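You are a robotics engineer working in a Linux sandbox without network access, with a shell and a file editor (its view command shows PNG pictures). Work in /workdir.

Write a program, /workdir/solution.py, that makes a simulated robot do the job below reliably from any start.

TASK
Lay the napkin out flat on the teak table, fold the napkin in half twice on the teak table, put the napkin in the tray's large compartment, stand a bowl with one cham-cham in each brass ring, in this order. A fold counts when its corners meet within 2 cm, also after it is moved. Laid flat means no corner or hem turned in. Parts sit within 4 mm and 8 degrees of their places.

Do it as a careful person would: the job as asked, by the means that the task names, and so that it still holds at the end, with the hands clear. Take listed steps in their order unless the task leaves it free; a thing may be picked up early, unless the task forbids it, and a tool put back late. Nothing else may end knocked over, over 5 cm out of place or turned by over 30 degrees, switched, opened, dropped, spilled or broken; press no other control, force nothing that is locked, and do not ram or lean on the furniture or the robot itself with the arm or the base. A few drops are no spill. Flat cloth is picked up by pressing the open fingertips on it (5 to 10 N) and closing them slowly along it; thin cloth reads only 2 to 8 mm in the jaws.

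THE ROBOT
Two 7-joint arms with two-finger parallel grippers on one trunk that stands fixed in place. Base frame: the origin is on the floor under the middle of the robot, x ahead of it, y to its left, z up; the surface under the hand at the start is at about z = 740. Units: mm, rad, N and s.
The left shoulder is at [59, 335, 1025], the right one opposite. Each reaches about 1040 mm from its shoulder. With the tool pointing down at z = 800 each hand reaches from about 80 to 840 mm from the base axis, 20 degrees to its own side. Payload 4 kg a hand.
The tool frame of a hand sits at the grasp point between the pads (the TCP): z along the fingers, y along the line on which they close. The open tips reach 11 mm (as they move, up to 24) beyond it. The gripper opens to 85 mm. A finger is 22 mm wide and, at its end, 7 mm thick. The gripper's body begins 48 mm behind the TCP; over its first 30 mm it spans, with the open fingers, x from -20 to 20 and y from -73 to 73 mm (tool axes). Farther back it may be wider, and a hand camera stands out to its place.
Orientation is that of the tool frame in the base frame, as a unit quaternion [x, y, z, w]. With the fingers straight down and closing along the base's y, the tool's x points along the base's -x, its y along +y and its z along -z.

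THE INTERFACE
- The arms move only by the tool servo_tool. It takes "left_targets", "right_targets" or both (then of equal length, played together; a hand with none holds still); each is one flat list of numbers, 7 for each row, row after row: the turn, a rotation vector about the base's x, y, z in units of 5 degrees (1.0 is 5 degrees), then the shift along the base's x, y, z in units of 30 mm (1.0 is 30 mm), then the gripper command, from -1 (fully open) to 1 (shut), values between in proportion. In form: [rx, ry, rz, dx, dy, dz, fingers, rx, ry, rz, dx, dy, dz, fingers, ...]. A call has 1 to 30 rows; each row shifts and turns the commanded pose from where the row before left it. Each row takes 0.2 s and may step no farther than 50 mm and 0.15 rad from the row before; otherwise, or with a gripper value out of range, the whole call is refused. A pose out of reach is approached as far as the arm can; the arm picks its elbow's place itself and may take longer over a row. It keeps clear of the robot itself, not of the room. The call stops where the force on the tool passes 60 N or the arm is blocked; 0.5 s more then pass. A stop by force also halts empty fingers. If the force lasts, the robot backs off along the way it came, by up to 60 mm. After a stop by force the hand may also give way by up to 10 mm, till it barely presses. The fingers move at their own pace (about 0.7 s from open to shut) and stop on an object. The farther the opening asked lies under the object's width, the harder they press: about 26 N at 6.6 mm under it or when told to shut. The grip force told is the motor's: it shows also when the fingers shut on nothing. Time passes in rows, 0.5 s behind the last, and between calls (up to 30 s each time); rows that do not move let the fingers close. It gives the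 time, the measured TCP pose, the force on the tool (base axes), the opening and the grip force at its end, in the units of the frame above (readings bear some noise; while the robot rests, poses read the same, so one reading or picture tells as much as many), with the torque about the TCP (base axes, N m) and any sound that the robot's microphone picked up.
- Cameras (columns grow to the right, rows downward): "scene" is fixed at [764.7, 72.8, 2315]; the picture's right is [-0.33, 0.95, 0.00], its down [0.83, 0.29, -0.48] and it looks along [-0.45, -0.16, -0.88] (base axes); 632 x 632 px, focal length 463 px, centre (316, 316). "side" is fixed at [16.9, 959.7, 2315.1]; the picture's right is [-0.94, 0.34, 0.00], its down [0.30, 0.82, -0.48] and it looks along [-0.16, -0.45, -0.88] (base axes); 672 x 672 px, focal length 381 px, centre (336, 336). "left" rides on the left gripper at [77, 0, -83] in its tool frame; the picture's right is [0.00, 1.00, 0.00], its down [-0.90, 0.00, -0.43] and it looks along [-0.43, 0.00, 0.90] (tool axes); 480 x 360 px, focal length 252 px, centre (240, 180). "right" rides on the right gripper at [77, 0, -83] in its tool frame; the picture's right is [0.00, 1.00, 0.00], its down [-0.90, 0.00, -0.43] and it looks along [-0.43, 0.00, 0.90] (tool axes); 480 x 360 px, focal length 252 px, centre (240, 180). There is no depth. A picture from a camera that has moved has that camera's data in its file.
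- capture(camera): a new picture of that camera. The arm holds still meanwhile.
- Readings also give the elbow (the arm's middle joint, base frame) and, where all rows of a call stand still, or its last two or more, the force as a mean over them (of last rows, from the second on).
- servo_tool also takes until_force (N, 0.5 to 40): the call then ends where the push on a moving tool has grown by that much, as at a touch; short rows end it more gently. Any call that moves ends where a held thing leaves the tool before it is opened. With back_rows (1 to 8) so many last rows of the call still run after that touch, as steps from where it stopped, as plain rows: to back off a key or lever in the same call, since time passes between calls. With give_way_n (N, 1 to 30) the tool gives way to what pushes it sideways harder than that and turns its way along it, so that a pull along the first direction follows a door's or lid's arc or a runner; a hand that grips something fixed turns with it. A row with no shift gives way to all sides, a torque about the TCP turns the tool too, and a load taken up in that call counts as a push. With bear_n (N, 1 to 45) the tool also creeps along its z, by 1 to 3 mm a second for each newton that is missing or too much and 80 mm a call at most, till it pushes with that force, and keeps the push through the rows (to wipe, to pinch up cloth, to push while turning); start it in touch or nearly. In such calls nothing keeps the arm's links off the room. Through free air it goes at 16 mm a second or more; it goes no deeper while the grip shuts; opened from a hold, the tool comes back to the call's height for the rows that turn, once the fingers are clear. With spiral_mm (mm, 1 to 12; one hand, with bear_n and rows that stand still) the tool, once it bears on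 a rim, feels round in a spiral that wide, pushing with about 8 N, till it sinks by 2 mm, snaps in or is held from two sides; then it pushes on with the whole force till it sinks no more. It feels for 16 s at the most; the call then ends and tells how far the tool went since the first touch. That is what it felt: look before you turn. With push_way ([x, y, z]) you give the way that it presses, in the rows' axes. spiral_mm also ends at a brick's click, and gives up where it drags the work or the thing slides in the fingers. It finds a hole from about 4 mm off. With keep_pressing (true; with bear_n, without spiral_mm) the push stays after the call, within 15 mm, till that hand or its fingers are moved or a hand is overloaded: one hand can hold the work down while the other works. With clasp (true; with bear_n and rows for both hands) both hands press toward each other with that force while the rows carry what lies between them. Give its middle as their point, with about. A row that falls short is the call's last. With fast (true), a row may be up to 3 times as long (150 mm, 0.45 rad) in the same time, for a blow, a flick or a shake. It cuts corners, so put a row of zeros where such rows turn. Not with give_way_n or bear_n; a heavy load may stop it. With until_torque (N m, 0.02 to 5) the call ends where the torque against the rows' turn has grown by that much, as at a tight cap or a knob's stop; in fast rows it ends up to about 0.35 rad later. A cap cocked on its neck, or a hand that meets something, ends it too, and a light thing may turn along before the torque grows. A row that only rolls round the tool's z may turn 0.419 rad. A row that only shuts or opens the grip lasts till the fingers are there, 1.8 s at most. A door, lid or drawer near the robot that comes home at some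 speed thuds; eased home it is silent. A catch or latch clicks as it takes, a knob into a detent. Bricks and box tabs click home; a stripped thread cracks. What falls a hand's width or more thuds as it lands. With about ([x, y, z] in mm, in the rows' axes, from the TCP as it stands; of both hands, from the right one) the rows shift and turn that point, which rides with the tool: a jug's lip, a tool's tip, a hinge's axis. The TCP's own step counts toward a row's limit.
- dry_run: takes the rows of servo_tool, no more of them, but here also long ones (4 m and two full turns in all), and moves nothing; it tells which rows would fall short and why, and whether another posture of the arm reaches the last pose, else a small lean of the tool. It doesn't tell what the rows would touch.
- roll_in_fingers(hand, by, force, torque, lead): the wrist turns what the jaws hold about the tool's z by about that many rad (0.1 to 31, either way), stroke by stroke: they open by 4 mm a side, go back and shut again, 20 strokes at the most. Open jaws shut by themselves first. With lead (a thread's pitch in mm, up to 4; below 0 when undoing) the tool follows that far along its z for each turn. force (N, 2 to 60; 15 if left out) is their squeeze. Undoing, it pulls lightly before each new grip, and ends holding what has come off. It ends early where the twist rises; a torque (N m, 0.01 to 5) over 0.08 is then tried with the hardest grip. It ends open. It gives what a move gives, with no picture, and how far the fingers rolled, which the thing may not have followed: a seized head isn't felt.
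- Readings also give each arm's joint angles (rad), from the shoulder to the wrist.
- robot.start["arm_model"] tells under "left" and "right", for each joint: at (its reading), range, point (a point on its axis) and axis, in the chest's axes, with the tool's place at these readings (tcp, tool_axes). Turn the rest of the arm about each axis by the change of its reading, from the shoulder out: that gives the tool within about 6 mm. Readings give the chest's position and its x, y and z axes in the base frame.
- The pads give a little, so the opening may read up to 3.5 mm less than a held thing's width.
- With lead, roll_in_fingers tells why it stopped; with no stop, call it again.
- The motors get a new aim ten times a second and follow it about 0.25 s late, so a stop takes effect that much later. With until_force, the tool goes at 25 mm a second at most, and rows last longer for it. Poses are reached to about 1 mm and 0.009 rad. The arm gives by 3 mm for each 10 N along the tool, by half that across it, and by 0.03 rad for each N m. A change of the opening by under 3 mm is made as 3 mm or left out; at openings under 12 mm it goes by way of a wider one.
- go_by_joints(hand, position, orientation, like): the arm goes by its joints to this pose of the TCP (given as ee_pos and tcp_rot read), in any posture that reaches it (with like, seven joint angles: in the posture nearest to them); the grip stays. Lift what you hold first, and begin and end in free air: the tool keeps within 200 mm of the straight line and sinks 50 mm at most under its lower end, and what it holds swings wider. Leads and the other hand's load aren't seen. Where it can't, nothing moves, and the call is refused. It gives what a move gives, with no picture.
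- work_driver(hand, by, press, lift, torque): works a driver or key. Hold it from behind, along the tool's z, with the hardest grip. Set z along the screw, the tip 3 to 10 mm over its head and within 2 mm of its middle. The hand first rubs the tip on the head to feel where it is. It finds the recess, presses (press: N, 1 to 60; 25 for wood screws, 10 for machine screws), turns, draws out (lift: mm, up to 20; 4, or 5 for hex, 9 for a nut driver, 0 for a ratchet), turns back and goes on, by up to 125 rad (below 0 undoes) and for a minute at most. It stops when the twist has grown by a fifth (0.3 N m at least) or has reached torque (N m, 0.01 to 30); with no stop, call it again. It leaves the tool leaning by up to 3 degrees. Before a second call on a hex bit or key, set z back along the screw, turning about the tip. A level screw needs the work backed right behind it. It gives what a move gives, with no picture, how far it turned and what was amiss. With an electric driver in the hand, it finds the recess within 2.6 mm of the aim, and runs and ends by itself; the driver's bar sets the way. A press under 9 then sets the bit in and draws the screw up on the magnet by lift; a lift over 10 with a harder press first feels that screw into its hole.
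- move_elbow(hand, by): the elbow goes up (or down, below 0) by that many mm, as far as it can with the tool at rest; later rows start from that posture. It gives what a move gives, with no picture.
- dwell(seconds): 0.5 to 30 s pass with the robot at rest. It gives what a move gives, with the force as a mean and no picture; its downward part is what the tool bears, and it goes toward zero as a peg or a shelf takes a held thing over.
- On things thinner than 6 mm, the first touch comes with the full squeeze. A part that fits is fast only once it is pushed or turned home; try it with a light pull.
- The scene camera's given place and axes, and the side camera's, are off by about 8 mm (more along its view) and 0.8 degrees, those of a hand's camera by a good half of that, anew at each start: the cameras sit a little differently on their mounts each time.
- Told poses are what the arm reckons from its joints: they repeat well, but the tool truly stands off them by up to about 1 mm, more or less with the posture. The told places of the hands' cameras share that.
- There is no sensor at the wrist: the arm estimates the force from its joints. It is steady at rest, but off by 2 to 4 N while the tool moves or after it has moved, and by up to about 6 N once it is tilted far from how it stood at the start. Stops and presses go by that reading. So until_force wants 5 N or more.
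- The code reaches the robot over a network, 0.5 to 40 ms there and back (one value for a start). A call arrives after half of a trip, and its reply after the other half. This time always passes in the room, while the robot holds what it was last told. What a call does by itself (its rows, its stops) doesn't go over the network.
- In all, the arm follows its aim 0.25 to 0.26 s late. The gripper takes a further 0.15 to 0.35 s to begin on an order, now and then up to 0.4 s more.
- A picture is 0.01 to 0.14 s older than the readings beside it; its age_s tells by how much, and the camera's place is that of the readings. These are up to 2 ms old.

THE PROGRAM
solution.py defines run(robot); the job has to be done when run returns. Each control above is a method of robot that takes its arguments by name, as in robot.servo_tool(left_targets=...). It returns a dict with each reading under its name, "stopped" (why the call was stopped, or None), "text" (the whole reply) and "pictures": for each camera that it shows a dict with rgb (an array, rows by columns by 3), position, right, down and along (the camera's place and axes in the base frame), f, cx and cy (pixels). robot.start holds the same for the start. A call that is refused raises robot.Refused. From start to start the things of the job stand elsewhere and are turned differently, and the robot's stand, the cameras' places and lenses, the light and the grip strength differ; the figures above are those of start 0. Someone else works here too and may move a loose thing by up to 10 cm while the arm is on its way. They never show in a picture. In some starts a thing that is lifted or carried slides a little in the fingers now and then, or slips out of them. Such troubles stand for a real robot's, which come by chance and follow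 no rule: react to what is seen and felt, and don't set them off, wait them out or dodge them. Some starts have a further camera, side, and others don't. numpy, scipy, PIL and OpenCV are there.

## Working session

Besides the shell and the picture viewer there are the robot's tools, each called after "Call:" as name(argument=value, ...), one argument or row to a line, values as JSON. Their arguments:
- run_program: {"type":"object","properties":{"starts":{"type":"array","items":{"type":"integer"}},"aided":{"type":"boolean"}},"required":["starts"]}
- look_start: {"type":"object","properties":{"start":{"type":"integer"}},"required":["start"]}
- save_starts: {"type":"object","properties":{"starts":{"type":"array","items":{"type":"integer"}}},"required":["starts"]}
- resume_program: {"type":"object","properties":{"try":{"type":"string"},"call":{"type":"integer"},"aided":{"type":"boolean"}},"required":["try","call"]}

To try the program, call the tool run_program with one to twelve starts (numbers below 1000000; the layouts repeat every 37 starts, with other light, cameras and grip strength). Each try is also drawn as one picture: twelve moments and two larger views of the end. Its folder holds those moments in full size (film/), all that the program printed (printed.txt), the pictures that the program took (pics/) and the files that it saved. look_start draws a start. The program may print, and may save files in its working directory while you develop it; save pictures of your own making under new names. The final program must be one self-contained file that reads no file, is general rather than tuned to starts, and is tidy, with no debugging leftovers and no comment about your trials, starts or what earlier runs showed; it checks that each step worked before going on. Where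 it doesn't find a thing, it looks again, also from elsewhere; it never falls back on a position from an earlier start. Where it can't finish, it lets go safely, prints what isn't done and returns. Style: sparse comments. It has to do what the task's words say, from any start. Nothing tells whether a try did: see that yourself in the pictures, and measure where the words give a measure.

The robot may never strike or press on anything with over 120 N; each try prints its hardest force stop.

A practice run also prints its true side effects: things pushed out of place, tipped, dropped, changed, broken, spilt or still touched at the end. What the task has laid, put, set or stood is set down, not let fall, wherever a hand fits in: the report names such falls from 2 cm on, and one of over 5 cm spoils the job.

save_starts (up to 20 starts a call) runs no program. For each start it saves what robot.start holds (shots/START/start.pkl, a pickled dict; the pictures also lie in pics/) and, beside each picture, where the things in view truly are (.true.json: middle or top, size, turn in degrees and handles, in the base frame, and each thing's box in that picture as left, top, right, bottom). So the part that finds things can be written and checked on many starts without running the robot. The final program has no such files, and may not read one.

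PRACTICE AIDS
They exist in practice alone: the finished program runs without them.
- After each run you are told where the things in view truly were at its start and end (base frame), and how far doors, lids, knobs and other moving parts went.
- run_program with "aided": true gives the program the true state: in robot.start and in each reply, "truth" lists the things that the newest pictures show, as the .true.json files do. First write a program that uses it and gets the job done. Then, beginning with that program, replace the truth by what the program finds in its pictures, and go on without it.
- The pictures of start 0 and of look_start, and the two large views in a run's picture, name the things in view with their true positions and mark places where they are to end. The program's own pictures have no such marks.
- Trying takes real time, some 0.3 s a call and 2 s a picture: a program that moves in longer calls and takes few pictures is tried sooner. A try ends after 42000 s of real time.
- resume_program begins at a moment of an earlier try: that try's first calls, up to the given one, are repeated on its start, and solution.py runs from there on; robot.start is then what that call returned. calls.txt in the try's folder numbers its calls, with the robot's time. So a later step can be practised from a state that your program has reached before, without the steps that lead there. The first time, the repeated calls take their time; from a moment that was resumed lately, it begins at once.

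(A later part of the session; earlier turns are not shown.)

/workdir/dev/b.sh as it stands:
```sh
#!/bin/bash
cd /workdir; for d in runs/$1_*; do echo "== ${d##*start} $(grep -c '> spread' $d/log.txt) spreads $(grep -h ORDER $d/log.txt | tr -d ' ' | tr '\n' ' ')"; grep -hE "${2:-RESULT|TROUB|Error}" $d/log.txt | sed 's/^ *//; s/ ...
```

```bash
cd /workdir; dev/b.sh 123 'RESULT (strip|second|align|smooth|stow|centre|e_room)|STAGE stow|TROUB' 22 | sed 's/skew.*//'
```

```text
== 1036 3 spreads ORDER[2,1,0,3]shear11 
strip u 1 B-A [2 6 4] C-D [0 8 4] len 315 313 rect [161 323] 
second max 19 A [1 -15] B [-3 -2] D [1 -7] z [13 8 2 1] short [0 5] rect [160 162] v 0 Av 157
align max 20 A [2 -16] B [-3 -4] D [2 -7] z [13 8 2 1] short [0 8] rect [163 164] v 89 Av 157
smooth max 18 A [1 -13] B [-3 -4] D [2 -7] z [14 8 2 1] short [0 5] rect [162 163] v 88 Av 157
 stow held max 10 A [1 -10] B [-4 -3] D [1 -7] z [4 4 1 0] C [517 -33] w [69.4, 10.9]
stow max 28 A [8 -26] B [-3 -4] D [0 -1] z [15 12 8 5] short [0 20] rect [162 168] v 88 Av 142 off [-1 8]
e_room max 29 A [8 -26] B [-3 -3] D [0 0] z [15 12 8 5] short [0 19] rect [162 167] v 90 Av 143 off [0 -11]
smooth max 25 A [6 -23] B [-3 -4] D [0 -1] z [15 12 8 5] short [0 17] rect [161 166] v 88 Av 144
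smooth max 24 A [6 -22] B [-3 -4] D [0 -1] z [15 12 8 5] short [0 17] rect [163 166] v 85 Av 145
smooth max 23 A [5 -22] B [-3 -4] D [0 -1] z [15 12 8 5] short [0 16] rect [163 165] v 84 Av 146
smooth max 21 A [4 -20] B [-3 -4] D [0 -1] z [14 12 8 5] short [0 15] rect [162 166] v 83 Av 145
centre max 22 A [4 -20] B [-4 -3] D [-1 0] z [14 12 8 5] short [0 12] rect [162 166] v 89 Av 148 off [-2 0]
== 1039 1 spreads ORDER[2,3,0,1]shear-11 
strip u -1 B-A [3 8 0] C-D [5 11 1] len 315 312 rect [155 326] 
second max 13 A [-2 -12] B [-1 -4] D [-5 -8] z [5 4 1 1] short [0 6] rect [158 163] v 1 Av 157
align max 13 A [-3 -12] B [-2 -4] D [-5 -8] z [4 4 1 1] short [0 7] rect [157 162] v 89 Av 151
smooth max 10 A [-3 -7] B [-1 -4] D [-5 -9] z [4 3 1 1] short [1 1] rect [158 163] v 93 Av 157
 stow held max 10 A [-2 -8] B [-1 -4] D [-4 -9] z [2 1 0 0] C [512 31] w [70.9, 11.2]
stow max 22 A [3 -22] B [-2 -3] D [-7 -2] z [7 7 5 5] short [0 16] rect [155 166] v 89 Av 138 off [0 14]
e_room max 22 A [3 -22] B [-2 -3] D [-7 -2] z [7 7 5 5] short [0 16] rect [156 165] v 89 Av 138 off [0 -17]
smooth max 21 A [3 -20] B [-2 -3] D [-7 -2] z [7 7 5 5] short [0 15] rect [158 166] v 93 Av 140
smooth max 15 A [1 -15] B [-2 -2] D [-7 -2] z [7 7 5 5] short [0 11] rect [157 166] v 96 Av 143
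centre max 15 A [1 -15] B [-2 -3] D [-7 -2] z [7 7 5 5] short [0 11] rect [157 165] v 90 Av 142 off [3 -2]
== 1041 5 spreads ORDER[2,1,0,3]shear-7 
strip u -1 B-A [-2 4 10] C-D [1 2 0] len 313 315 rect [157 321] 
second max 16 A [-1 -12] B [-4 -10] D [-1 -2] z [13 3 2 1] short [0 7] rect [157 162] v -1 Av 154
align max 16 A [-1 -12] B [-4 -10] D [-2 -2] z [13 3 2 1] short [1 10] rect [157 163] v 89 Av 148
smooth max 14 A [-3 -5] B [-2 -9] D [-1 -2] z [15 3 2 1] short [3 1] rect [157 165] v 93 Av 153
 stow held max 6 A [-3 -3] B [3 -5] D [-2 -2] z [2 2 1 0] C [666 -23] w [69.6, 2.8]
stow max 20 A [-4 -2] B [-2 -5] D [-3 15] z [15 6 5 5] short [2 17] rect [156 168] v 89 Av 136 off [2 2]
smooth max 18 A [-4 -1] B [-1 -4] D [-3 14] z [15 6 5 5] short [2 15] rect [156 170] v 92 Av 139
e_room max 18 A [-5 0] B [-2 -4] D [-3 14] z [15 6 5 5] short [4 12] rect [156 168] v 89 Av 144 off [6 -18]
smooth max 17 A [-6 2] B [-1 -3] D [-3 14] z [15 6 5 5] short [4 9] rect [159 166] v 94 Av 146
centre max 17 A [-6 2] B [-2 -3] D [-4 14] z [15 6 5 5] short [4 10] rect [156 168] v 90 Av 145 off [4 -4]
== 1044 2 spreads ORDER[0,3,2,1]shear13 
strip u 1 B-A [1 7 1] C-D [3 8 -1] len 315 314 rect [160 322] 
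second max 18 A [-5 -13] B [-3 -9] D [0 -10] z [12 10 1 1] short [7 9] rect [160 163] v 3 Av 154
align max 19 A [-4 -15] B [-2 -10] D [0 -10] z [12 10 1 1] short [8 10] rect [162 165] v 88 Av 154
smooth max 17 A [-7 -11] B [-3 -10] D [-1 -10] z [12 10 1 1] short [8 9] rect [162 163] v 79 Av 155
smooth max 17 A [-7 -11] B [-3 -10] D [-1 -9] z [12 10 1 1] short [9 8] rect [162 163] v 69 Av 155
 stow held max 11 A [-6 -9] B [-2 -8] D [0 -9] z [2 1 0 0] C [490 -34] w [69.5, 10.8]
stow max 20 A [-1 -19] B [-3 -8] D [-2 -3] z [13 13 6 5] short [6 19] rect [163 164] v 89 Av 143 off [0 5]
e_room max 20 A [-3 -19] B [-3 -8] D [-2 -3] z [13 13 6 5] short [5 21] rect [160 165] v 88 Av 139 off [2 -14]
smooth max 13 A [-5 -9] B [-3 -8] D [-1 -4] z [13 12 5 5] short [9 10] rect [161 165] v 83 Av 149
centre max 14 A [-5 -10] B [-3 -8] D [-1 -4] z [14 12 5 5] short [8 11] rect [159 165] v 89 Av 148 off [-2 -1]
== 1047 1 spreads ORDER[2,3,0,1]shear-13 
strip u -1 B-A [3 5 1] C-D [5 9 1] len 315 311 rect [160 323] 
second max 32 A [7 -31] B [-4 -21] D [-4 -10] z [5 18 2 1] short [0 26] rect [163 171] v -1 Av 145
align max 33 A [6 -32] B [-4 -21] D [-4 -10] z [5 17 2 1] short [0 28] rect [165 165] v 89 Av 137
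smooth max 14 A [2 -12] B [-3 -14] D [-4 -11] z [4 3 2 1] short [0 9] rect [165 165] v 92 Av 156
smooth max 30 A [-9 18] B [-2 -11] D [-5 -10] z [1 3 2 1] short [8 0] rect [162 166] v 102 Av 169
 stow held max 32 A [-11 16] B [-3 -14] D [-3 -9] z [1 3 1 0] C [707 -63] w [69.6, 3.2]
stow max 31 A [-8 15] B [-3 -16] D [-13 12] z [9 6 5 8] short [3 0] rect [150 163] v 94 Av 149 off [3 -8]
centre max 33 A [-5 8] B [-3 -20] D [-13 11] z [5 6 5 6] short [2 0] rect [154 164] v 90 Av 150 off [-3 -1]
== 1049 2 spreads ORDER[2,3,0,1]shear-14 
strip u -1 B-A [8 11 0] C-D [6 14 2] len 317 314 rect [160 327] 
second max 14 A [-2 -14] B [4 -4] D [-5 -13] z [4 2 2 1] short [2 7] rect [166 166] v 4 Av 159
align max 13 A [-1 -13] B [4 -4] D [-5 -12] z [4 2 2 1] short [0 9] rect [166 168] v 88 Av 159
smooth max 14 A [-3 -9] B [4 -4] D [-5 -13] z [3 2 2 1] short [1 6] rect [165 166] v 88 Av 161
 stow held max 13 A [-3 -8] B [4 -4] D [-5 -12] z [2 1 0 0] C [716 319] w [69.6, 2.4]
stow max 15 A [-2 -14] B [0 -6] D [-5 1] z [8 9 9 8] short [0 15] rect [161 162] v 100 Av 145 off [-7 6]
e_room max 16 A [-2 -14] B [0 -6] D [-4 2] z [8 9 9 8] short [0 14] rect [160 162] v 90 Av 146 off [1 -16]
smooth max 14 A [-3 -12] B [0 -6] D [-4 2] z [9 8 9 8] short [0 12] rect [159 162] v 90 Av 146
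centre max 14 A [-3 -12] B [0 -6] D [-4 2] z [9 9 9 8] short [0 12] rect [160 162] v 90 Av 147 off [3 -4]
== 1052 4 spreads ORDER[1,2,3,0]shear6 ORDER[2,1,0,3]shear5 
TROUBLE a hand fell short
TROUBLE a hand fell short
TROUBLE a hand fell short
strip u 0 B-A [-4 -310 -3] C-D [-2 -301 -16] len 311 309 rect [312 321] 
strip u 1 B-A [8 -6 0] C-D [31 0 8] len 311 306 rect [165 324] 
second max 70 A [-23 -19] B [-59 -37] D [-30 -4] z [12 5 9 5] short [21 16] rect [173 175] v -9 Av 149
align max 68 A [-22 -18] B [-58 -35] D [-29 -3] z [11 4 9 5] short [16 16] rect [165 180] v 84 Av 139
smooth max 69 A [-26 -14] B [-63 -28] D [-31 -3] z [22 10 5 3] short [19 9] rect [166 181] v 74 Av 145
smooth max 68 A [-26 -12] B [-63 -26] D [-30 -3] z [24 10 5 4] short [20 7] rect [165 181] v 64 Av 145
== 1056 4 spreads ORDER[0,1,2,3]shear5 
strip u 1 B-A [0 8 9] C-D [2 7 0] len 314 315 rect [172 324] 
second max 17 A [-7 -4] B [-10 1] D [-10 -3] z [16 15 1 1] short [10 13] rect [162 176] v -2 Av 157
align max 18 A [-6 -4] B [-10 2] D [-10 -3] z [17 15 1 1] short [5 15] rect [162 174] v 89 Av 153
smooth max 18 A [-10 14] B [-10 15] D [-10 -2] z [8 6 1 1] short [11 5] rect [163 165] v 81 Av 157
 stow held max 16 A [-11 11] B [-10 12] D [-9 -4] z [1 0 1 0] C [370 -87] w [70.3, 2.9]
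stow max 21 A [-7 6] B [-10 19] D [-10 1] z [17 5 5 5] short [9 18] rect [165 169] v 89 Av 151 off [-2 -3]
smooth max 20 A [-9 14] B [-9 18] D [-10 0] z [11 5 5 5] short [13 9] rect [164 167] v 84 Av 155
centre max 20 A [-9 15] B [-9 18] D [-9 0] z [10 5 5 5] short [14 7] rect [162 167] v 89 Av 155 off [-2 -1]
== 1058 5 spreads ORDER[3,0,1,2]shear16 ORDER[0,3,2,1]shear15 
TROUBLE a hand fell short
TROUBLE a hand fell short
strip u 0 B-A [7 -313 0] C-D [21 -311 0] len 316 302 rect [322 322] 
strip u 1 B-A [7 19 0] C-D [-10 15 -16] len 309 314 rect [161 327] 
second max 61 A [5 -54] B [11 6] D [16 -19] z [19 7 1 5] short [21 0] rect [163 173] v 9 Av 170
align max 65 A [9 -59] B [12 6] D [17 -18] z [14 7 1 5] short [1 5] rect [168 169] v 89 Av 162
smooth max 29 A [13 10] B [12 6] D [17 -18] z [6 2 1 3] short [6 3] rect [165 176] v 81 Av 166
 stow held max 29 A [11 10] B [11 8] D [21 -17] z [2 1 0 4] C [633 -115] w [70.4, 2.8]
stow max 27 A [16 0] B [12 3] D [16 -21] z [5 5 5 5] short [6 5] rect [162 170] v 94 Av 156 off [0 -5]
centre max 26 A [16 0] B [12 3] D [16 -21] z [5 5 5 5] short [6 6] rect [160 170] v 91 Av 155 off [-1 -2]
== 1060 2 spreads ORDER[0,3,2,1]shear15 
strip u 1 B-A [-2 5 1] C-D [7 7 0] len 313 311 rect [157 323] 
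second max 15 A [-2 -14] B [-3 -8] D [-6 -8] z [7 7 2 1] short [4 14] rect [159 163] v -3 Av 149
align max 15 A [-2 -14] B [-2 -8] D [-5 -7] z [7 8 2 1] short [3 14] rect [161 163] v 88 Av 146
smooth max 10 A [-2 -8] B [-2 -8] D [-5 -7] z [6 5 1 1] short [7 9] rect [161 162] v 88 Av 152
smooth max 9 A [-6 2] B [-3 -6] D [-6 -6] z [3 3 1 1] short [6 4] rect [156 164] v 82 Av 150
 stow held max 10 A [-5 1] B [-2 -6] D [-5 -9] z [2 2 1 0] C [419 75] w [70.0, 2.7]
stow max 11 A [-5 -9] B [-4 -10] D [-4 -2] z [9 9 5 5] short [6 13] rect [156 162] v 86 Av 140 off [-2 -2]
smooth max 11 A [-5 -8] B [-4 -10] D [-4 -2] z [9 9 5 5] short [6 12] rect [156 162] v 85 Av 142
== 1063 1 spreads ORDER[2,3,0,1]shear-16 
strip u -1 B-A [-2 6 1] C-D [7 7 1] len 314 313 rect [159 320] 
second max 21 A [6 -9] B [-11 3] D [-5 -8] z [4 9 1 1] short [0 8] rect [164 167] v 1 Av 159
align max 23 A [6 -10] B [-11 4] D [-5 -7] z [4 9 1 1] short [0 10] rect [163 168] v 88 Av 153
smooth max 15 A [-2 6] B [-10 4] D [-6 -8] z [1 1 1 1] short [0 0] rect [156 163] v 93 Av 157
 stow held max 14 A [-2 6] B [-10 5] D [-5 -8] z [2 0 0 0] C [564 -231] w [69.8, 3.9]
stow max 12 A [0 1] B [-10 7] D [-8 -1] z [8 6 6 5] short [0 5] rect [154 165] v 90 Av 149 off [5 -11]
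centre max 12 A [0 2] B [-10 7] D [-8 0] z [8 6 6 5] short [0 4] rect [155 165] v 90 Av 151 off [4 0]
== 1069 2 spreads ORDER[0,3,2,1]shear10 
strip u 1 B-A [-1 6 1] C-D [4 -1 0] len 305 312 rect [159 321] 
second max 11 A [2 -3] B [-5 5] D [-3 -3] z [4 2 2 1] short [4 5] rect [162 165] v -3 Av 155
align max 12 A [5 -4] B [-3 4] D [-2 -2] z [5 2 2 1] short [1 9] rect [162 164] v 89 Av 151
smooth max 8 A [3 1] B [0 5] D [-2 -3] z [5 2 2 1] short [2 7] rect [162 164] v 82 Av 152
 stow held max 9 A [3 -1] B [-1 4] D [-2 -3] z [6 6 1 0] C [371 78] w [69.7, 2.3]
stow max 45 A [18 -37] B [0 3] D [-1 3] z [14 6 5 5] short [6 43] rect [159 178] v 94 Av 113 off [0 9]
e_room max 38 A [18 -29] B [0 3] D [-1 3] z [13 6 5 5] short [4 35] rect [162 175] v 92 Av 126 off [2 -15]
smooth max 26 A [13 -17] B [0 4] D [-1 3] z [15 7 5 5] short [5 24] rect [160 171] v 86 Av 136
smooth max 16 A [8 -8] B [0 4] D [-1 3] z [10 7 5 5] short [2 19] rect [160 167] v 80 Av 138
e_room max 16 A [8 -9] B [0 4] D [-1 3] z [10 7 5 5] short [4 17] rect [161 166] v 89 Av 141 off [4 -11]
smooth max 11 A [4 -5] B [0 4] D [-1 3] z [9 7 5 5] short [4 14] rect [163 163] v 84 Av 142
centre max 11 A [5 -5] B [0 4] D [-1 3] z [9 7 5 5] short [3 15] rect [161 164] v 88 Av 144 off [1 2]
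```

```bash
cd /workdir; for s in 1052 1058; do echo == $s; grep -n -B14 -A8 'TROUBLE a hand' runs/123_start$s/log.txt | cut -c1-330 | head -64; done
```

```text
== 1052
30- #21 cap_007_left_look_at_napkin.pkl
31- #22 cap_008_right_look_at_napkin.pkl
32-= cloth [600.4 -32.7] area 0.275 True flat False rect [195.6 242. ] quad [[496, -133], [678, -99], [697, -19], [568, 113]] [([503, -118], 0.87, 0.85), ([675, -83], 0.63, 0.22), ([720, -52], 0.72, 0.39), ([670, 50], 0.97, 0.29), ([570, 114], 0.62, -0.09)]
33-= TRUE [[719, -46, 741], [672, 49, 741], [570, 116, 744], [511, -121, 745]] 0.28 810.0 meet [106, 122, 244, 221, 220, 234]
34-> spread {'left': array([555.1,  68.9, 741.4, 131.3,   0. ,   0. ,  46. ]), 'right': array([ 524.5,  -91.4,  741.4, -194.6,    0. ,    0. ,   46. ])} -90 1
35- #23 servo 42.7 l [555.4  69.2 862. ] F[0.1 0.4 0.6] w46.1/0.0 r [524.6 -90.8 861.8] F[ 0.1 -1.5  0.2] w45.7/0.0  
36- > pinch {'left': array([555.1,  68.9, 741.4, 131.3,   0. ,   0. ,  46. ]), 'right': array([ 524.5,  -91.4,  741.4, -194.6,    0. ,    0. ,   46. ])} {'left': array([-0.8, -0.7]), 'right': array([0.3, 1. ])}
37-  #24 servo 44.0 l [555.2  68.2 788.5] F[-0.5  0.5  0.5] w46.1/0.0 r [523.9 -91.5 788.6] F[ 0.9 -2.2  0.7] w45.7/0.0  
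38-  #25 servo 45.5 l [555.8  68.4 763.3] F[-0.8  0.4  5.4] w46.1/0.6 r [525.1 -91.9 763.8] F[-0.8 -1.   5.8] w46.1/0.6  
39-  #26 servo 48.6 l [539.7  53.5 766. ] F[-0.1  1.3  7.3] w2.2/42.0 r [531.4 -68.3 766.8] F[0.8 0.2 6.2] w2.2/41.7  
40-  #27 servo 49.5 l [537.8  53.4 770.1] F[1.3 0.6 0.3] w2.2/42.2 r [530.7 -69.2 770.4] F[ 0.8  0.  -1.4] w2.2/42.3  
41-  #28 servo 50.4 l [537.4  53.6 787.3] F[-0.1 -0.9  0.9] w2.2/41.3 r [530.1 -69.4 787.9] F[ 0.6 -0.1  0. ] w2.2/42.0  
42- #29 servo 53.4 l [ 571.8   46.3 1095.4] F[ -1.9 -10.2  -1.6] w2.5/41.9 r [ 575.2  -82.8 1097.4] F[3.6 9.4 1.3] w2.2/42.0  
43- #30 servo 54.1 l [ 571.    46.8 1095.2] F[ -3.  -14.2  -1.9] w2.5/41.5 r [ 575.3  -84.3 1098.8] F[ 4.4 13.5  1.9] w2.2/41.3  
44: TROUBLE a hand fell short
45-> put_back
46-> let_go
47- #31 servo 57.4 l [514.4  50.5 782.3] F[ -4.  -13.9  -1. ] w2.5/42.2 r [521.2 -83.8 783. ] F[ 3.7 13.3  2.7] w2.2/41.9  
48-#32 servo 59.1 l [518.2  61.7 783.4] F[0.2 1.4 0.2] w34.6/0.2  
49-#33 servo 60.9 r [519.1 -94.6 779.4] F[ 1.2 -1.4  0. ] w33.8/0.1  
50-> look_at_napkin
51- #34 servo 61.8 l [517.7  61.5 863.8] F[-0.7  0.2  0. ] w34.6/0.0 r [518.9 -94.5 861. ] F[ 0.3 -0.9 -0.1] w33.8/0.0  
52- #35 servo 64.9 l [576.1 138.7 984.9] F[-0.9  0.3 -0.4] w85.3/0.1 r [ 576.9 -183.3  982.5] F[-0.6 -1.8  0.8] w85.3/0.2  
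--
146- #110 cap_017_left_look_at_napkin.pkl
147- #111 cap_018_right_look_at_napkin.pkl
148-= cloth [582.5 -23.8] area 1.019 True flat True rect [312.6 320.8] quad [[428, -182], [741, -176], [741, 131], [422, 129]] [([424, -179], 0.98, 0.8), ([735, -175], 0.89, 0.76), ([742, 129], 0.98, 0.73), ([423, 132], 0.96, 0.83)]
149-= TRUE [[735, 129, 757], [426, 132, 744], [422, -178, 741], [733, -172, 741]] 0.97 757.0 meet [309, 310, 311, 301, 439, 432]
150-> fold_first
151- #112 servo 212.3 l [440.7 -22.1 861.5] F[0.2 0.  0.1] w45.7/0.1 r [723.9 -26.  860.9] F[ 0.6 -2.3  1.2] w46.4/0.1  
152- > centred left [440.  -26.1 741.4 180.7   0.    0.   46. ]
153-  #113 cap_019_left_centred.pkl
154- = [440.1 -28.9 741.4 180.7   0.    0.   46. ]
155- > centred right [ 725.9  -22.6  742.5 -179.3    6.     0.1   46. ]
156-  #114 cap_020_right_centred.pkl
157- = [ 726.   -27.3  742.5 -179.3    6.     0.1   46. ]
158- > pinch {'left': array([440.1, -28.9, 741.4, 180.7,   0. ,   0. ,  46. ]), 'right': array([ 726. ,  -27.3,  742.5, -179.3,    6. ,    0.1,   46. ])}
159-  #115 servo 214.1 l [440.8 -28.  803.3] F[-0.6 -0.1  0. ] w45.7/0.0 r [724.8 -27.1 791.6] F[ 0.6 -0.4  0.6] w46.4/0.1  ['left hand out of reach, approached as far as the arm can: row 2 (row 2: the arm would meet the other arm; short by 14.0 mm and 0.035 rad)']
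160:  TROUBLE a hand fell short
161: TROUBLE a hand fell short
162-> put_back
163-> let_go
164-#116 servo 215.9 l [440.6 -27.9 803.2] F[-0.5 -0.4  0.6] w57.6/0.0  
165-#117 servo 217.4 r [724.4 -27.5 790.6] F[0.4 0.  0.1] w58.7/0.2  
166-> look_at_napkin
167- #118 servo 218.3 l [440.6 -27.9 859.8] F[-0.7  0.   1.1] w57.6/0.1 r [723.7 -27.7 858.9] F[ 0.5 -0.7  0.3] w58.7/0.0  
168- #119 servo 221.8 l [582.  133.2 985.4] F[0.  0.1 0.5] w85.3/0.1 r [ 582.5 -180.3  984.4] F[ 0.2 -3.5  0.4] w85.3/0.1  
169- #120 cap_021_left_look_at_napkin.pkl
== 1058
204- #157 cap_024_left_look_at_napkin.pkl
205- #158 cap_025_right_look_at_napkin.pkl
206-= cloth [ 619.9 -149.5] area 1.038 True flat True rect [320.4 321.1] quad [[465, -317], [785, -297], [766, 21], [463, 1]] [([468, -317], 0.98, 0.85), ([783, -296], 0.87, 0.74), ([766, 19], 0.98, 0.85), ([464, -1], 0.84, 0.77)]
207-= TRUE [[470, -316, 741], [785, -294, 741], [764, 17, 741], [463, -3, 741]] 0.98 758.0 meet [316, 312, 302, 313, 444, 434]
208-> fold_first
209- #159 servo 296.5 l [ 478.8 -153.3  861. ] F[0.3 0.1 0.2] w46.4/0.0 r [ 759.  -142.8  861.1] F[-1.6  0.4  1. ] w46.0/0.0  
210- > centred left [ 479.  -157.   741.4  183.6    0.     0.    46. ]
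211-  #160 cap_026_left_centred.pkl
212- = [ 478.9 -154.6  741.4  183.6    0.     0.    46. ]
213- > centred right [ 760.5 -139.2  742.2 -176.4    4.     0.3   46. ]
214-  #161 cap_027_right_centred.pkl
215- = [ 760.4 -137.3  742.2 -176.4    4.     0.3   46. ]
216- > pinch {'left': array([ 478.9, -154.6,  741.4,  183.6,    0. ,    0. ,   46. ]), 'right': array([ 760.4, -137.3,  742.2, -176.4,    4. ,    0.3,   46. ])}
217-  #162 servo 299.1 l [ 479.1 -154.7  802.2] F[-1.1  0.2 -0.8] w46.4/0.0 r [ 759.5 -137.9  788.4] F[-0.5  0.   0.1] w46.0/0.1  ['left hand out of reach, approached as far as the arm can: row 2 (row 2: the arm would meet the other arm; short by 14.0 mm and 0.035 rad)']
218:  TROUBLE a hand fell short
219: TROUBLE a hand fell short
220-> put_back
221-> let_go
222-#163 servo 301.0 l [ 479.1 -154.9  803.5] F[-0.5  0.5 -0.4] w58.4/0.1  
223-#164 servo 303.7 r [ 759.6 -137.9  789.8] F[-0.7  0.1 -0.5] w58.0/0.0  
224-> look_at_napkin
225- #165 servo 305.9 l [ 478.9 -154.1  859.9] F[-0.7 -1.7 -0.4] w58.4/0.0 r [ 758.4 -137.7  859.6] F[-1.  -0.8 -0.1] w58.0/0.2  
226- #166 servo 309.5 l [620.4   7.9 984.8] F[-0.2 -1.3 -0.5] w83.6/0.0 r [ 619.5 -305.6  985.2] F[-1.   1.2  0.3] w83.6/0.0  
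227- #167 cap_028_left_look_at_napkin.pkl
```

```bash
cd /workdir/dev; cat p2.py; sed -n '/^def pose/,/^class Plan/p' p1.py
```

```text
# ---------------------------------------------------------------- arms

def pose(xy, z, yaw, width, lean=(0, 0)):
    """Place of the fingertips, turn about the vertical, lean of the fingers toward x and y (degrees), and opening."""
    return np.array([xy[0], xy[1], z, yaw, lean[0], lean[1], width], float)


def changed(p, shift=(0, 0), z=None, width=None):
    return pose(p[:2] + shift, p[2] if z is None else z, p[3], p[6] if width is None else width, p[4:6])


def tool_frame(p):
    turn = Rotation.from_rotvec(np.radians([p[5], -p[4], 0])) * Rotation.from_euler('z', p[3], degrees=True) * DOWN
    beyond = np.sqrt(57 ** 2 - (p[6] / 2 - 6.3) ** 2) - 32.7
    return p[:3] - beyond * turn.apply([0, 0, 1]), turn


def posture(hand, p):
    """Joint angles for a pose with the elbow up, or None where the pose is out of easy reach."""
    tcp, turn = tool_frame(p)
    fingers = turn.apply([0, 0, 1])
    wrist = tcp - WRIST * fingers - SHOULDER[hand]
    span = norm(wrist)
    if not 265 < span < 716:
        return None
    upper = np.arccos(wrist[2] / span) - np.arccos((UPPER_ARM ** 2 + span ** 2 - FOREARM ** 2) / (2 * UPPER_ARM * span))
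    elbow = np.arccos((span ** 2 - UPPER_ARM ** 2 - FOREARM ** 2) / (2 * UPPER_ARM * FOREARM))
    bend = np.arccos(np.clip(np.append(np.sin(upper + elbow) * unit(wrist[:2]), np.cos(upper + elbow)) @ fingers, -1, 1))
    if bend > np.radians(107):
        return None
    swing, roll = SIDE[hand] * np.radians([heading(wrist), p[3] - heading(wrist)])
    return np.array([-swing, upper, 0, elbow, 0, bend, np.pi - roll])


def reaches(hand, p):
    return posture(hand, p) is not None


def leaned(hand, p, along=None, most=66):
    """The pose with the least extra lean that brings it into reach."""
    along = unit(p[:2] - SHOULDER[hand][:2]) if along is None else along
    for lean in sorted(range(-most, most + 1, 2), key=abs):
        tried = pose(p, p[2], p[3], p[6], p[4:6] + lean * along)
        if reaches(hand, tried):
            return tried
    raise Trouble(f'a place is out of the {hand} hand\'s reach')


def yaws(hand, xy, yaw, period):
    """All turns of that kind that the wrist can take at this place."""
    outward = heading(np.asarray(xy[:2]) - SHOULDER[hand][:2])
    return [turn for turn in yaw % period + np.arange(-720, 720, period) if 12 < SIDE[hand] * (turn - outward) < 348]


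def nearest(values, to):
    return min(values, key=lambda value: norm(value - to))


def view(hand, at, distance, yaw):
    """An open hand whose camera has this point in the clear part of its picture, as steeply as the arm allows."""
    outward = unit(at[:2] - SHOULDER[hand][:2])
    for lean in sorted(range(-30, 67, 3), key=abs):
        p = pose((0, 0), 0, yaw, OPEN, lean * outward - 10 * way(yaw))
        tcp, turn = tool_frame(p)
        p[:3] = at - turn.apply(CAMERA_AT + distance * np.array([-0.174, 0, 0.985])) - tcp
        if reaches(hand, p):
            return p
    raise Trouble(f'the {hand} camera cannot get a place into view')


def aside(hand):
    return leaned(hand, pose((300, 620 * SIDE[hand]), 1030, 100 * SIDE[hand], OPEN))


def foremost(p):
    """How far ahead the hand's camera, fingers or wrist come."""
    tcp, turn = tool_frame(p)
    return tcp[0] + max(turn.apply([CAMERA_AT, (0, 45, 0), (0, -45, 0), (0, 0, -150), (0, 0, -WRIST)])[:, 0] + (32, 20, 20, 55, 55))


def gap_between(first, second):
    """Room between two upright hands, each taken as discs for its wrist, camera and knuckles."""
    radii = np.array([54, 42, 25, 25])
    discs = [p[:2] + np.array([(0, 0), -77 * way(p[3]), 38 * way(p[3] + 90), 38 * way(p[3] - 90)]) for p in (first, second)]
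    return (np.linalg.norm(discs[0][:, None] - discs[1], axis=-1) - radii - radii[:, None]).min()


class Arms:
    """Both arms, moved through poses. A leg maps hands to poses; it may also give a step (mm) and a least count of rows."""

    def __init__(self, robot):
        self.robot, self.reading = robot, dict(robot.start)
        self.offsets = {hand: mount_offset(robot.start['pictures'][hand]) for hand in HANDS}
        self.pose = {hand: self.measured(hand, OPEN) for hand in HANDS}
        self.drift, self.wall = {}, np.inf

    def measured(self, hand, width):
        turn, tcp = Rotation.from_quat(self.reading[hand + '_tcp_rot']), np.array(self.reading[hand + '_ee_pos'])
        fingers = turn.apply([0, 0, 1])
        p = pose((0, 0), 0, 0, width, np.degrees(np.arccos(np.clip(-fingers[2], -1, 1))) * unit(fingers[:2]))
        origin, unturned = tool_frame(p)
        yaw = np.degrees((turn * unturned.inv()).as_rotvec() @ -fingers)
        rough = heading(tcp - WRIST * fingers - SHOULDER[hand])
        rough += SIDE[hand] * (180 - np.degrees(self.reading[hand + '_joint angles'][6]))
        p[:4] = *(tcp - origin), yaw + 360 * round((rough - yaw) / 360)
        return p

    def width(self, hand):
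        return self.reading[hand + '_grip_width']

    def force(self, hand):
        return np.array(self.reading[hand + '_ft_force'])

    def look(self, hand, past_fingers=False):
        return Shot(self.robot.capture(camera=hand)['pictures'][hand], self.offsets[hand], past_fingers)

    def move(self, *legs, rest=0):
        hands = [hand for hand in HANDS if any(hand in leg for leg in legs)]
        path = [{hand: self.pose[hand] for hand in hands}]
        for leg in legs:
            start = path[-1]
            change = {hand: leg.get(hand, start[hand]) - start[hand] for hand in hands}
            shift = max(norm(tool_frame(start[hand] + change[hand])[0] - tool_frame(start[hand])[0]) for hand in hands)
            turn = max(abs(change[hand][3]) + norm(change[hand][4:6]) for hand in hands)
            count = int(np.ceil(max(leg.get('rows', 1), shift / leg.get('step', 43), turn / 8.4)))
            path += [{hand: start[hand] + change[hand] * (k + 1) / count for hand in hands} for k in range(count)]
        if any(foremost(p) > max(self.wall, foremost(path[0][hand])) for poses in path for hand, p in poses.items()):
            raise Trouble('a hand would come too near the wall')
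        path += path[-1:] * rest
        for first in range(0, len(path) - 1, 30):
            self.play(path[first:first + 31])
        self.drift.update({hand: 0.7 * (self.reading[hand + '_ee_pos'] - tool_frame(p)[0]).clip(-5, 5)
                           for hand, p in path[-1].items() if rest and p[2] > CLOTH + 20})

    def play(self, path):
        rows = {}
        for hand in path[0]:
            frames = [tool_frame(poses[hand]) for poses in path]
            frames[0] = frames[0][0] + self.drift.pop(hand, 0), frames[0][1]
            rows[hand + '_targets'] = [
                float(value) for (here, turn), (there, new_turn), poses in zip(frames, frames[1:], path[1:])
                for value in (*(new_turn * turn.inv()).as_rotvec(degrees=True) / 5, *(there - here) / 30,
                              np.clip(1 - 2 * poses[hand][6] / OPEN, -1, 1))]
        self.follow(path[-1], self.robot.servo_tool, **rows)

    def follow(self, targets, control, **arguments):
        try:
            self.reading.update(control(**arguments))
        except self.robot.Refused as refusal:
            raise Trouble(f'a move was refused: {refusal}') from None
        short = any(norm(tool_frame(p)[0] - self.reading[hand + '_ee_pos']) > 12 for hand, p in targets.items())
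        if short or self.reading['stopped'] or 'out of reach' in self.reading['text']:
            self.pose.update({hand: self.measured(hand, p[6]) for hand, p in targets.items()})
            raise Trouble(self.reading['stopped'] or 'a hand fell short')
        self.pose.update(targets)

    def route(self, start, targets):
        """Legs along straight lines, leaning where the way leaves easy reach."""
        count = 1 + int(max(norm(p[:3] - start[hand][:3]) for hand, p in targets.items()) / 130)
        return [{hand: leaned(hand, start[hand] + (p - start[hand]) * (k + 1) / count) for hand, p in targets.items()}
                for k in range(count)]

    def travel(self, targets):
        """Takes empty hands over all that is on the table. A hand with no target steps aside."""
        targets = {hand: targets.get(hand, aside(hand)) for hand in HANDS}

        def high(poses):
            return {hand: leaned(hand, changed(p, z=max(p[2], CLEAR))) for hand, p in poses.items()}

        if min(p[2] for p in self.pose.values()) < CLEAR - 1:
            with contextlib.suppress(Trouble):
                self.move(high(self.pose))
            if min(p[2] for p in self.pose.values()) < CLEAR - 40:
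                self.move(high(self.pose))
        above = high(targets)
        try:
            self.move(*self.route(self.pose, above), rest=1)
            astray = [hand for hand in HANDS if abs(self.reading[hand + '_joint angles'][2]) > 1.5]
        except Trouble:
            astray = sorted(HANDS, key=lambda hand: SIDE[hand] * (self.pose[hand][1] - above[hand][1]))
        for hand in astray:
            tcp, turn = tool_frame(above[hand])
            self.drift.pop(hand, None)
            self.follow({hand: above[hand]}, self.robot.go_by_joints, hand=hand, position=tcp.tolist(),
                        orientation=turn.as_quat().tolist(), like=posture(hand, above[hand]).tolist())
        if astray or min(p[2] for p in targets.values()) < CLEAR:
            self.move(targets, rest=2)
```

```bash
cd /workdir; for d in runs/1{09,11,14,15,23}_*; do s=${d##*start}; grep -A12 '> fold_first' $d/log.txt | grep -E '> pinch|meet the other' | sed "s/array//g; s/  */ /g; s/^/$((s%37)) $s/" | cut -c1-150; done | sort -n -s -k1,1 | awk '{print}' | sed 's/> pinch//; s/741\.4,//g; s/, 46\. //g; s/0\. , 0\. /0/g' | cut -c1-130; grep -n 'def nearer_hand' -A3 dev/p*.py | head -5; cat dev/x47.py
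```

```text
0 888  {'left': ([390.8, -60.6,  177.3, 0]), 'right': ([ 675. , -72.5,  -182.7, 0])}
0 999  {'left': ([392. , -57.2,  175.7, 0]), 'right': ([ 673.7, -76.8,  -184.3, 0])}
0 1036  {'left': ([395.4, -65. ,  181.7, 0]), 'right': ([ 680.4, -58.8,  -178.3, 0])}
1 889  {'left': ([433.8, -5.9,  182.6, 0]), 'right': ([ 719.6, 8.2, 742.5, -177.4, 6. , 0.3])}
1 889 #60 servo 108.8 l [433.2 -6.4 813.8] F[-1. -2.5 1.1] w46.0/0.0 r [717.6 7.5 790.5] F[0.9 1.6 0.4] w45.5/0.0 ['left hand out 
1 889  {'left': ([433.7, -5.6,  182.6, 0]), 'right': ([ 719.7, 8.4, 742.5, -177.4, 6. , 0.3])}
1 926  {'left': ([435.9, -2.5,  181.7, 0]), 'right': ([ 719.2, 9.2, 742.5, -178.3, 6. , 0.2])}
1 926 #62 servo 119.6 l [435.8 -2.5 802.2] F[ 1.6 -2. -0.7] w45.6/0.1 r [717.4 9.4 789.8] F[ 1.4 -1.1 -0.1] w46.0/0.1 ['left hand 
1 926  {'left': ([435.6, -2.6,  181.8, 0]), 'right': ([ 719.3, 9.2, 742.5, -178.2, 6. , 0.2])}
1 963  {'right': ([ 436.1, 0.3,  -177.6, 0]), 'left': ([721.9, 16.1, 742.5, 182.4, 6. , 0.2])}
2 890  {'left': ([ 345.9, -155.7,  180.1, 0]), 'right': ([ 631.3, -156.8,  -179.9, 0])}
2 964  {'left': ([ 339.7, -159.1,  181.7, 0]), 'right': ([ 626.4, -151.2,  -178.3, 0])}
2 1001  {'left': ([ 352.1, -160.1,  180.5, 0]), 'right': ([ 638.6, -162.5,  -179.5, 0])}
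3 928  {'left': ([318. , -8.8,  178.9, 0]), 'right': ([ 600.9, -16.7,  -181.1, 0])}
3 1002  {'left': ([315.6, -1.2,  179.3, 0]), 'right': ([ 603.2, -6.1,  -180.7, 0])}
3 1039  {'right': ([ 316.6, 8.6,  -180.5, 0]), 'left': ([603.7, 6. ,  179.5, 0])}
4 892  {'left': ([339.5, -66.5,  178.8, 0]), 'right': ([ 624.3, -72.1,  -181.2, 0])}
5 930  {'left': ([400. , -48.4,  179.4, 0]), 'right': ([ 679.4, -50.1,  -180.6, 0])}
5 1041  {'left': ([387.8, -55.1,  178.9, 0]), 'right': ([ 673.9, -61.4,  -181.1, 0])}
6 894  {'left': ([ 388.5, -151.8,  179.4, 0]), 'right': ([ 674.1, -155.4,  -180.6, 0])}
6 968  {'left': ([ 389.3, -151.1,  181.7, 0]), 'right': ([ 674.6, -142.3,  -178.3, 0])}
6 1005  {'left': ([ 393.5, -146.5,  177.9, 0]), 'right': ([ 678.3, -156.1,  -182.1, 0])}
7 932  {'left': ([315. , 2. ,  178.3, 0]), 'right': ([ 597.9, -7.4,  -181.7, 0])}
7 969  {'left': ([316.8, -10.7,  176.2, 0]), 'right': ([ 598.4, -26. ,  -183.8, 0])}
8 1044  {'left': ([ 342.2, -100.1,  181.7, 0]), 'right': ([ 628. , -89.6,  -178.3, 0])}
9 934  {'right': ([ 318.6, 47.5,  -178.3, 0]), 'left': ([603.8, 56.6,  181.7, 0])}
10 898  {'left': ([313.5, -55.4,  182.8, 0]), 'right': ([ 599.7, -41.3,  -177.2, 0])}
10 972  {'left': ([315.7, -55.8,  176.2, 0]), 'right': ([ 596.8, -73.3,  -183.8, 0])}
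10 972  {'left': ([319.6, -52.5,  178.4, 0]), 'right': ([ 603.9, -58.3,  -181.6, 0])}
10 1009  {'left': ([313.1, -52.6,  180.2, 0]), 'right': ([ 599.3, -50.3,  -179.8, 0])}
11 899  {'left': ([435.2, -98.6,  177.1, 0]), 'right': ([ 717.3, -114.7,  -182.9, 0])}
11 1010  {'left': ([ 438.2, -103.9,  181.6, 0]), 'right': ([ 724.8, -96. ,  -178.4, 0])}
11 1047  {'left': ([ 438.8, -103.3,  177.8, 0]), 'right': ([ 723. , -113.2,  -182.2, 0])}
12 937  {'left': ([ 348. , -113.1,  179.3, 0]), 'right': ([ 634.3, -116. ,  -180.7, 0])}
13 901  {'right': ([ 431.4, 293.9, 742.5, -183.7, 6. , -0.4]), 'left': ([715. , 279.4,  176.3, 0])}
13 938  {'right': ([ 433.6, 290. , 742.5, -182.2, 6. , -0.2]), 'left': ([719.1, 281.1,  177.8, 0])}
13 975  {'right': ([ 435.8, 280.6, 741.8, -182.3, 2. , -0.1]), 'left': ([720.8, 270.8,  177.7, 0])}
13 975  {'right': ([ 436.1, 280.8, 742.2, -181.2, 4. , -0.1]), 'left': ([721.1, 275.5,  178.8, 0])}
13 1012  {'right': ([ 433.4, 280.3, 741.8, -182.3, 2. , -0.1]), 'left': ([718.1, 271.7,  177.7, 0])}
13 1049  {'right': ([ 435. , 293.3, 742.9, -181.3, 8. , -0.2]), 'left': ([721.4, 288.3,  178.7, 0])}
14 902  {'left': ([393.2, -63.8,  177.3, 0]), 'right': ([ 675.1, -77.4,  -182.7, 0])}
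15 903  {'left': ([332.2, -67.5,  178. , 0]), 'right': ([ 617.5, -74.9,  -182. , 0])}
15 977  {'left': ([351.1, -73. ,  178.4, 0]), 'right': ([ 635.4, -79.1,  -181.6, 0])}
16 1052  {'left': ([440.1, -28.9,  180.7, 0]), 'right': ([ 726. , -27.3, 742.5, -179.3, 6. , 0.1])}
16 1052 #115 servo 214.1 l [440.8 -28. 803.3] F[-0.6 -0.1 0. ] w45.7/0.0 r [724.8 -27.1 791.6] F[ 0.6 -0.4 0.6] w46.4/0.1 ['left h
16 1052  {'left': ([439.8, -28.7,  180.7, 0]), 'right': ([ 725.7, -27.3, 742.5, -179.3, 6. , 0.1])}
20 982  {'left': ([ 317. , -122.9,  178.5, 0]), 'right': ([ 602. , -131.1,  -181.5, 0])}
20 982  {'left': ([ 326.3, -120.5,  181.7, 0]), 'right': ([ 610.2, -112.2,  -178.3, 0])}
20 1019  {'left': ([ 318.1, -125.3,  178.8, 0]), 'right': ([ 604. , -132.4,  -181.2, 0])}
20 1056  {'left': ([ 317. , -124.9,  180, 0. ]), 'right': ([ 603.9, -126.4,  -180, 0. ])}
21 909  {'left': ([ 316.4, -256.8,  181. , 0]), 'right': ([ 604.1, -254.9,  -179. , 0])}
21 983  {'left': ([ 316.4, -252.5,  178.5, 0]), 'right': ([ 599.1, -258.2,  -181.5, 0])}
21 1020  {'left': ([ 316.8, -259.3,  181.5, 0]), 'right': ([ 603.8, -253.4,  -178.5, 0])}
22 984  {'left': ([ 482.9, -148.2,  181.8, 0]), 'right': ([ 767.7, -138.2, 742.2, -178.2, 4. , 0.1])}
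22 1058  {'left': ([ 478.9, -154.6,  183.6, 0]), 'right': ([ 760.4, -137.3, 742.2, -176.4, 4. , 0.3])}
22 1058 #162 servo 299.1 l [ 479.1 -154.7 802.2] F[-1.1 0.2 -0.8] w46.4/0.0 r [ 759.5 -137.9 788.4] F[-0.5 0. 0.1] w46.0/0.1 ['lef
22 1058  {'left': ([ 478.7, -154.7,  183.7, 0]), 'right': ([ 760.5, -137. , 742.2, -176.3, 4. , 0.3])}
23 948  {'right': ([ 432.9, 187.9,  -180.2, 0]), 'left': ([718.8, 186.2,  179.8, 0])}
23 985  {'right': ([ 436.6, 176.1,  -177.7, 0]), 'left': ([720.3, 186.1,  182.3, 0])}
23 1022  {'right': ([ 435.8, 191.2,  -181.2, 0]), 'left': ([718.5, 185.4,  178.8, 0])}
24 912  {'right': ([ 314.9, 39.6,  -180.9, 0]), 'left': ([600.8, 36.8,  179.1, 0])}
24 1023  {'right': ([ 320.4, 47.8,  -179.9, 0]), 'left': ([602.2, 45.5,  180.1, 0])}
24 1060  {'right': ([ 315.8, 42.6,  -177.5, 0]), 'left': ([601.7, 54.2,  182.5, 0])}
27 952  {'left': ([ 313.3, -246.7,  177.7, 0]), 'right': ([ 599.5, -258.8,  -182.3, 0])}
27 1063  {'left': ([ 315.3, -240.7,  178.4, 0]), 'right': ([ 596.1, -248. ,  -181.6, 0])}
30 992  {'left': ([ 438.5, -120.4,  176.4, 0]), 'right': ([ 721.2, -137.9,  -183.6, 0])}
32 1031  {'left': ([339.2, -37.1,  176.5, 0]), 'right': ([ 621.4, -55.5,  -183.5, 0])}
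33 1069  {'right': ([ 318.3, 40.6,  -176.5, 0]), 'left': ([601.2, 59.7,  183.5, 0])}
dev/p3.py:139:def nearer_hand(xy):
dev/p3.py-140-    return 'left' if xy[1] > 0 else 'right'
dev/p3.py-141-
dev/p3.py-142-
def rows_of(arms, legs):
    rows = {}
    for hand in HANDS:
        frames = [tool_frame(p) for p in [arms.pose[hand]] + [leg[hand] for leg in legs]]
        rows[hand + '_targets'] = [float(v) for (a, t), (b, u) in zip(frames, frames[1:]) for v in (*(u * t.inv()).as_rotvec(degrees=True) / 5, *(b - a) / 30, 1)]
    return rows
def trial(robot):
    arms = Arms(robot); first = True
    for cx, cy in ((533, -242), (583, -142), (633, -142), (733, -142), (483, -92), (683, -92), (683, 208), (683, 308)):
        front = max(cx - 290 + 35, min(300, cx + 290 - 470)); centre = np.array([front + 155 + 10, cy - 18]); far = nearer_hand(centre)
        grips = {OTHER[far]: upright(OTHER[far], pose(centre - (142, 0), CLOTH, 180 * SIDE[OTHER[far]], 46)), far: upright(far, pose(centre + (142, 0), CLOTH, 180 * SIDE[far], 46))}
        arms.travel({h: view(h, np.array([centre[0], centre[1] + 95 * sd, TABLE]), 340, 90 * sd) for h, sd in SIDE.items()})
        arms.travel({hand: leaned(hand, changed(grip, z=CLEAR) - (0, 0, 0, 0, 0, SIDE[hand] * 10, 0)) for hand, grip in grips.items()})
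        for sign in (1, -1):
            out = []
            for air, splay, back in ((12, 6, 7), (16, 6, 7), (22, 6, 7), (22, 10, 4), (22, 14, 0), (24, 14, -8), (28, 14, -14)):
                try:
                    hold, ahead = Hold(grips), way(90 * sign)
                    end = np.array([max(front, 320) + NAPKIN / 2, cy - 203 + 164]) + 86 * ahead
                    high, low = hold.but(splay=air), hold.but(splay=splay, lean=-(splay + back) * ahead)
                    a, b = high.laying(end, ahead, HALF_HANGING, 95, 3), low.laying(end, ahead, HALF_HANGING, 95, 3)
                    mix = [{h: x[h] + w * (y[h] - x[h]) for h in HANDS} for x, y, w in zip(a, b, (0, 0, 0.3, 0.6, 0.9, 1, 1, 1))]
                    legs = [grips, raised(grips, 25), high.at(hold.centre, HALF_HANGING + 28), *mix, low.at(end + 43 * ahead, 14), low.at(end + 43 * ahead, 60)]
                    rep = robot.r.dry_run(**rows_of(arms, legs))
                    if first: log(rep); first = False
                    out.append(rep['text'][:330] if 'short' in rep['text'] else 'ok')
                except Trouble as t: out.append('T')
            log('DRY', cx, cy, sign)
            for o in out: log('   DRY>', o.replace('\n', ' / '))
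```

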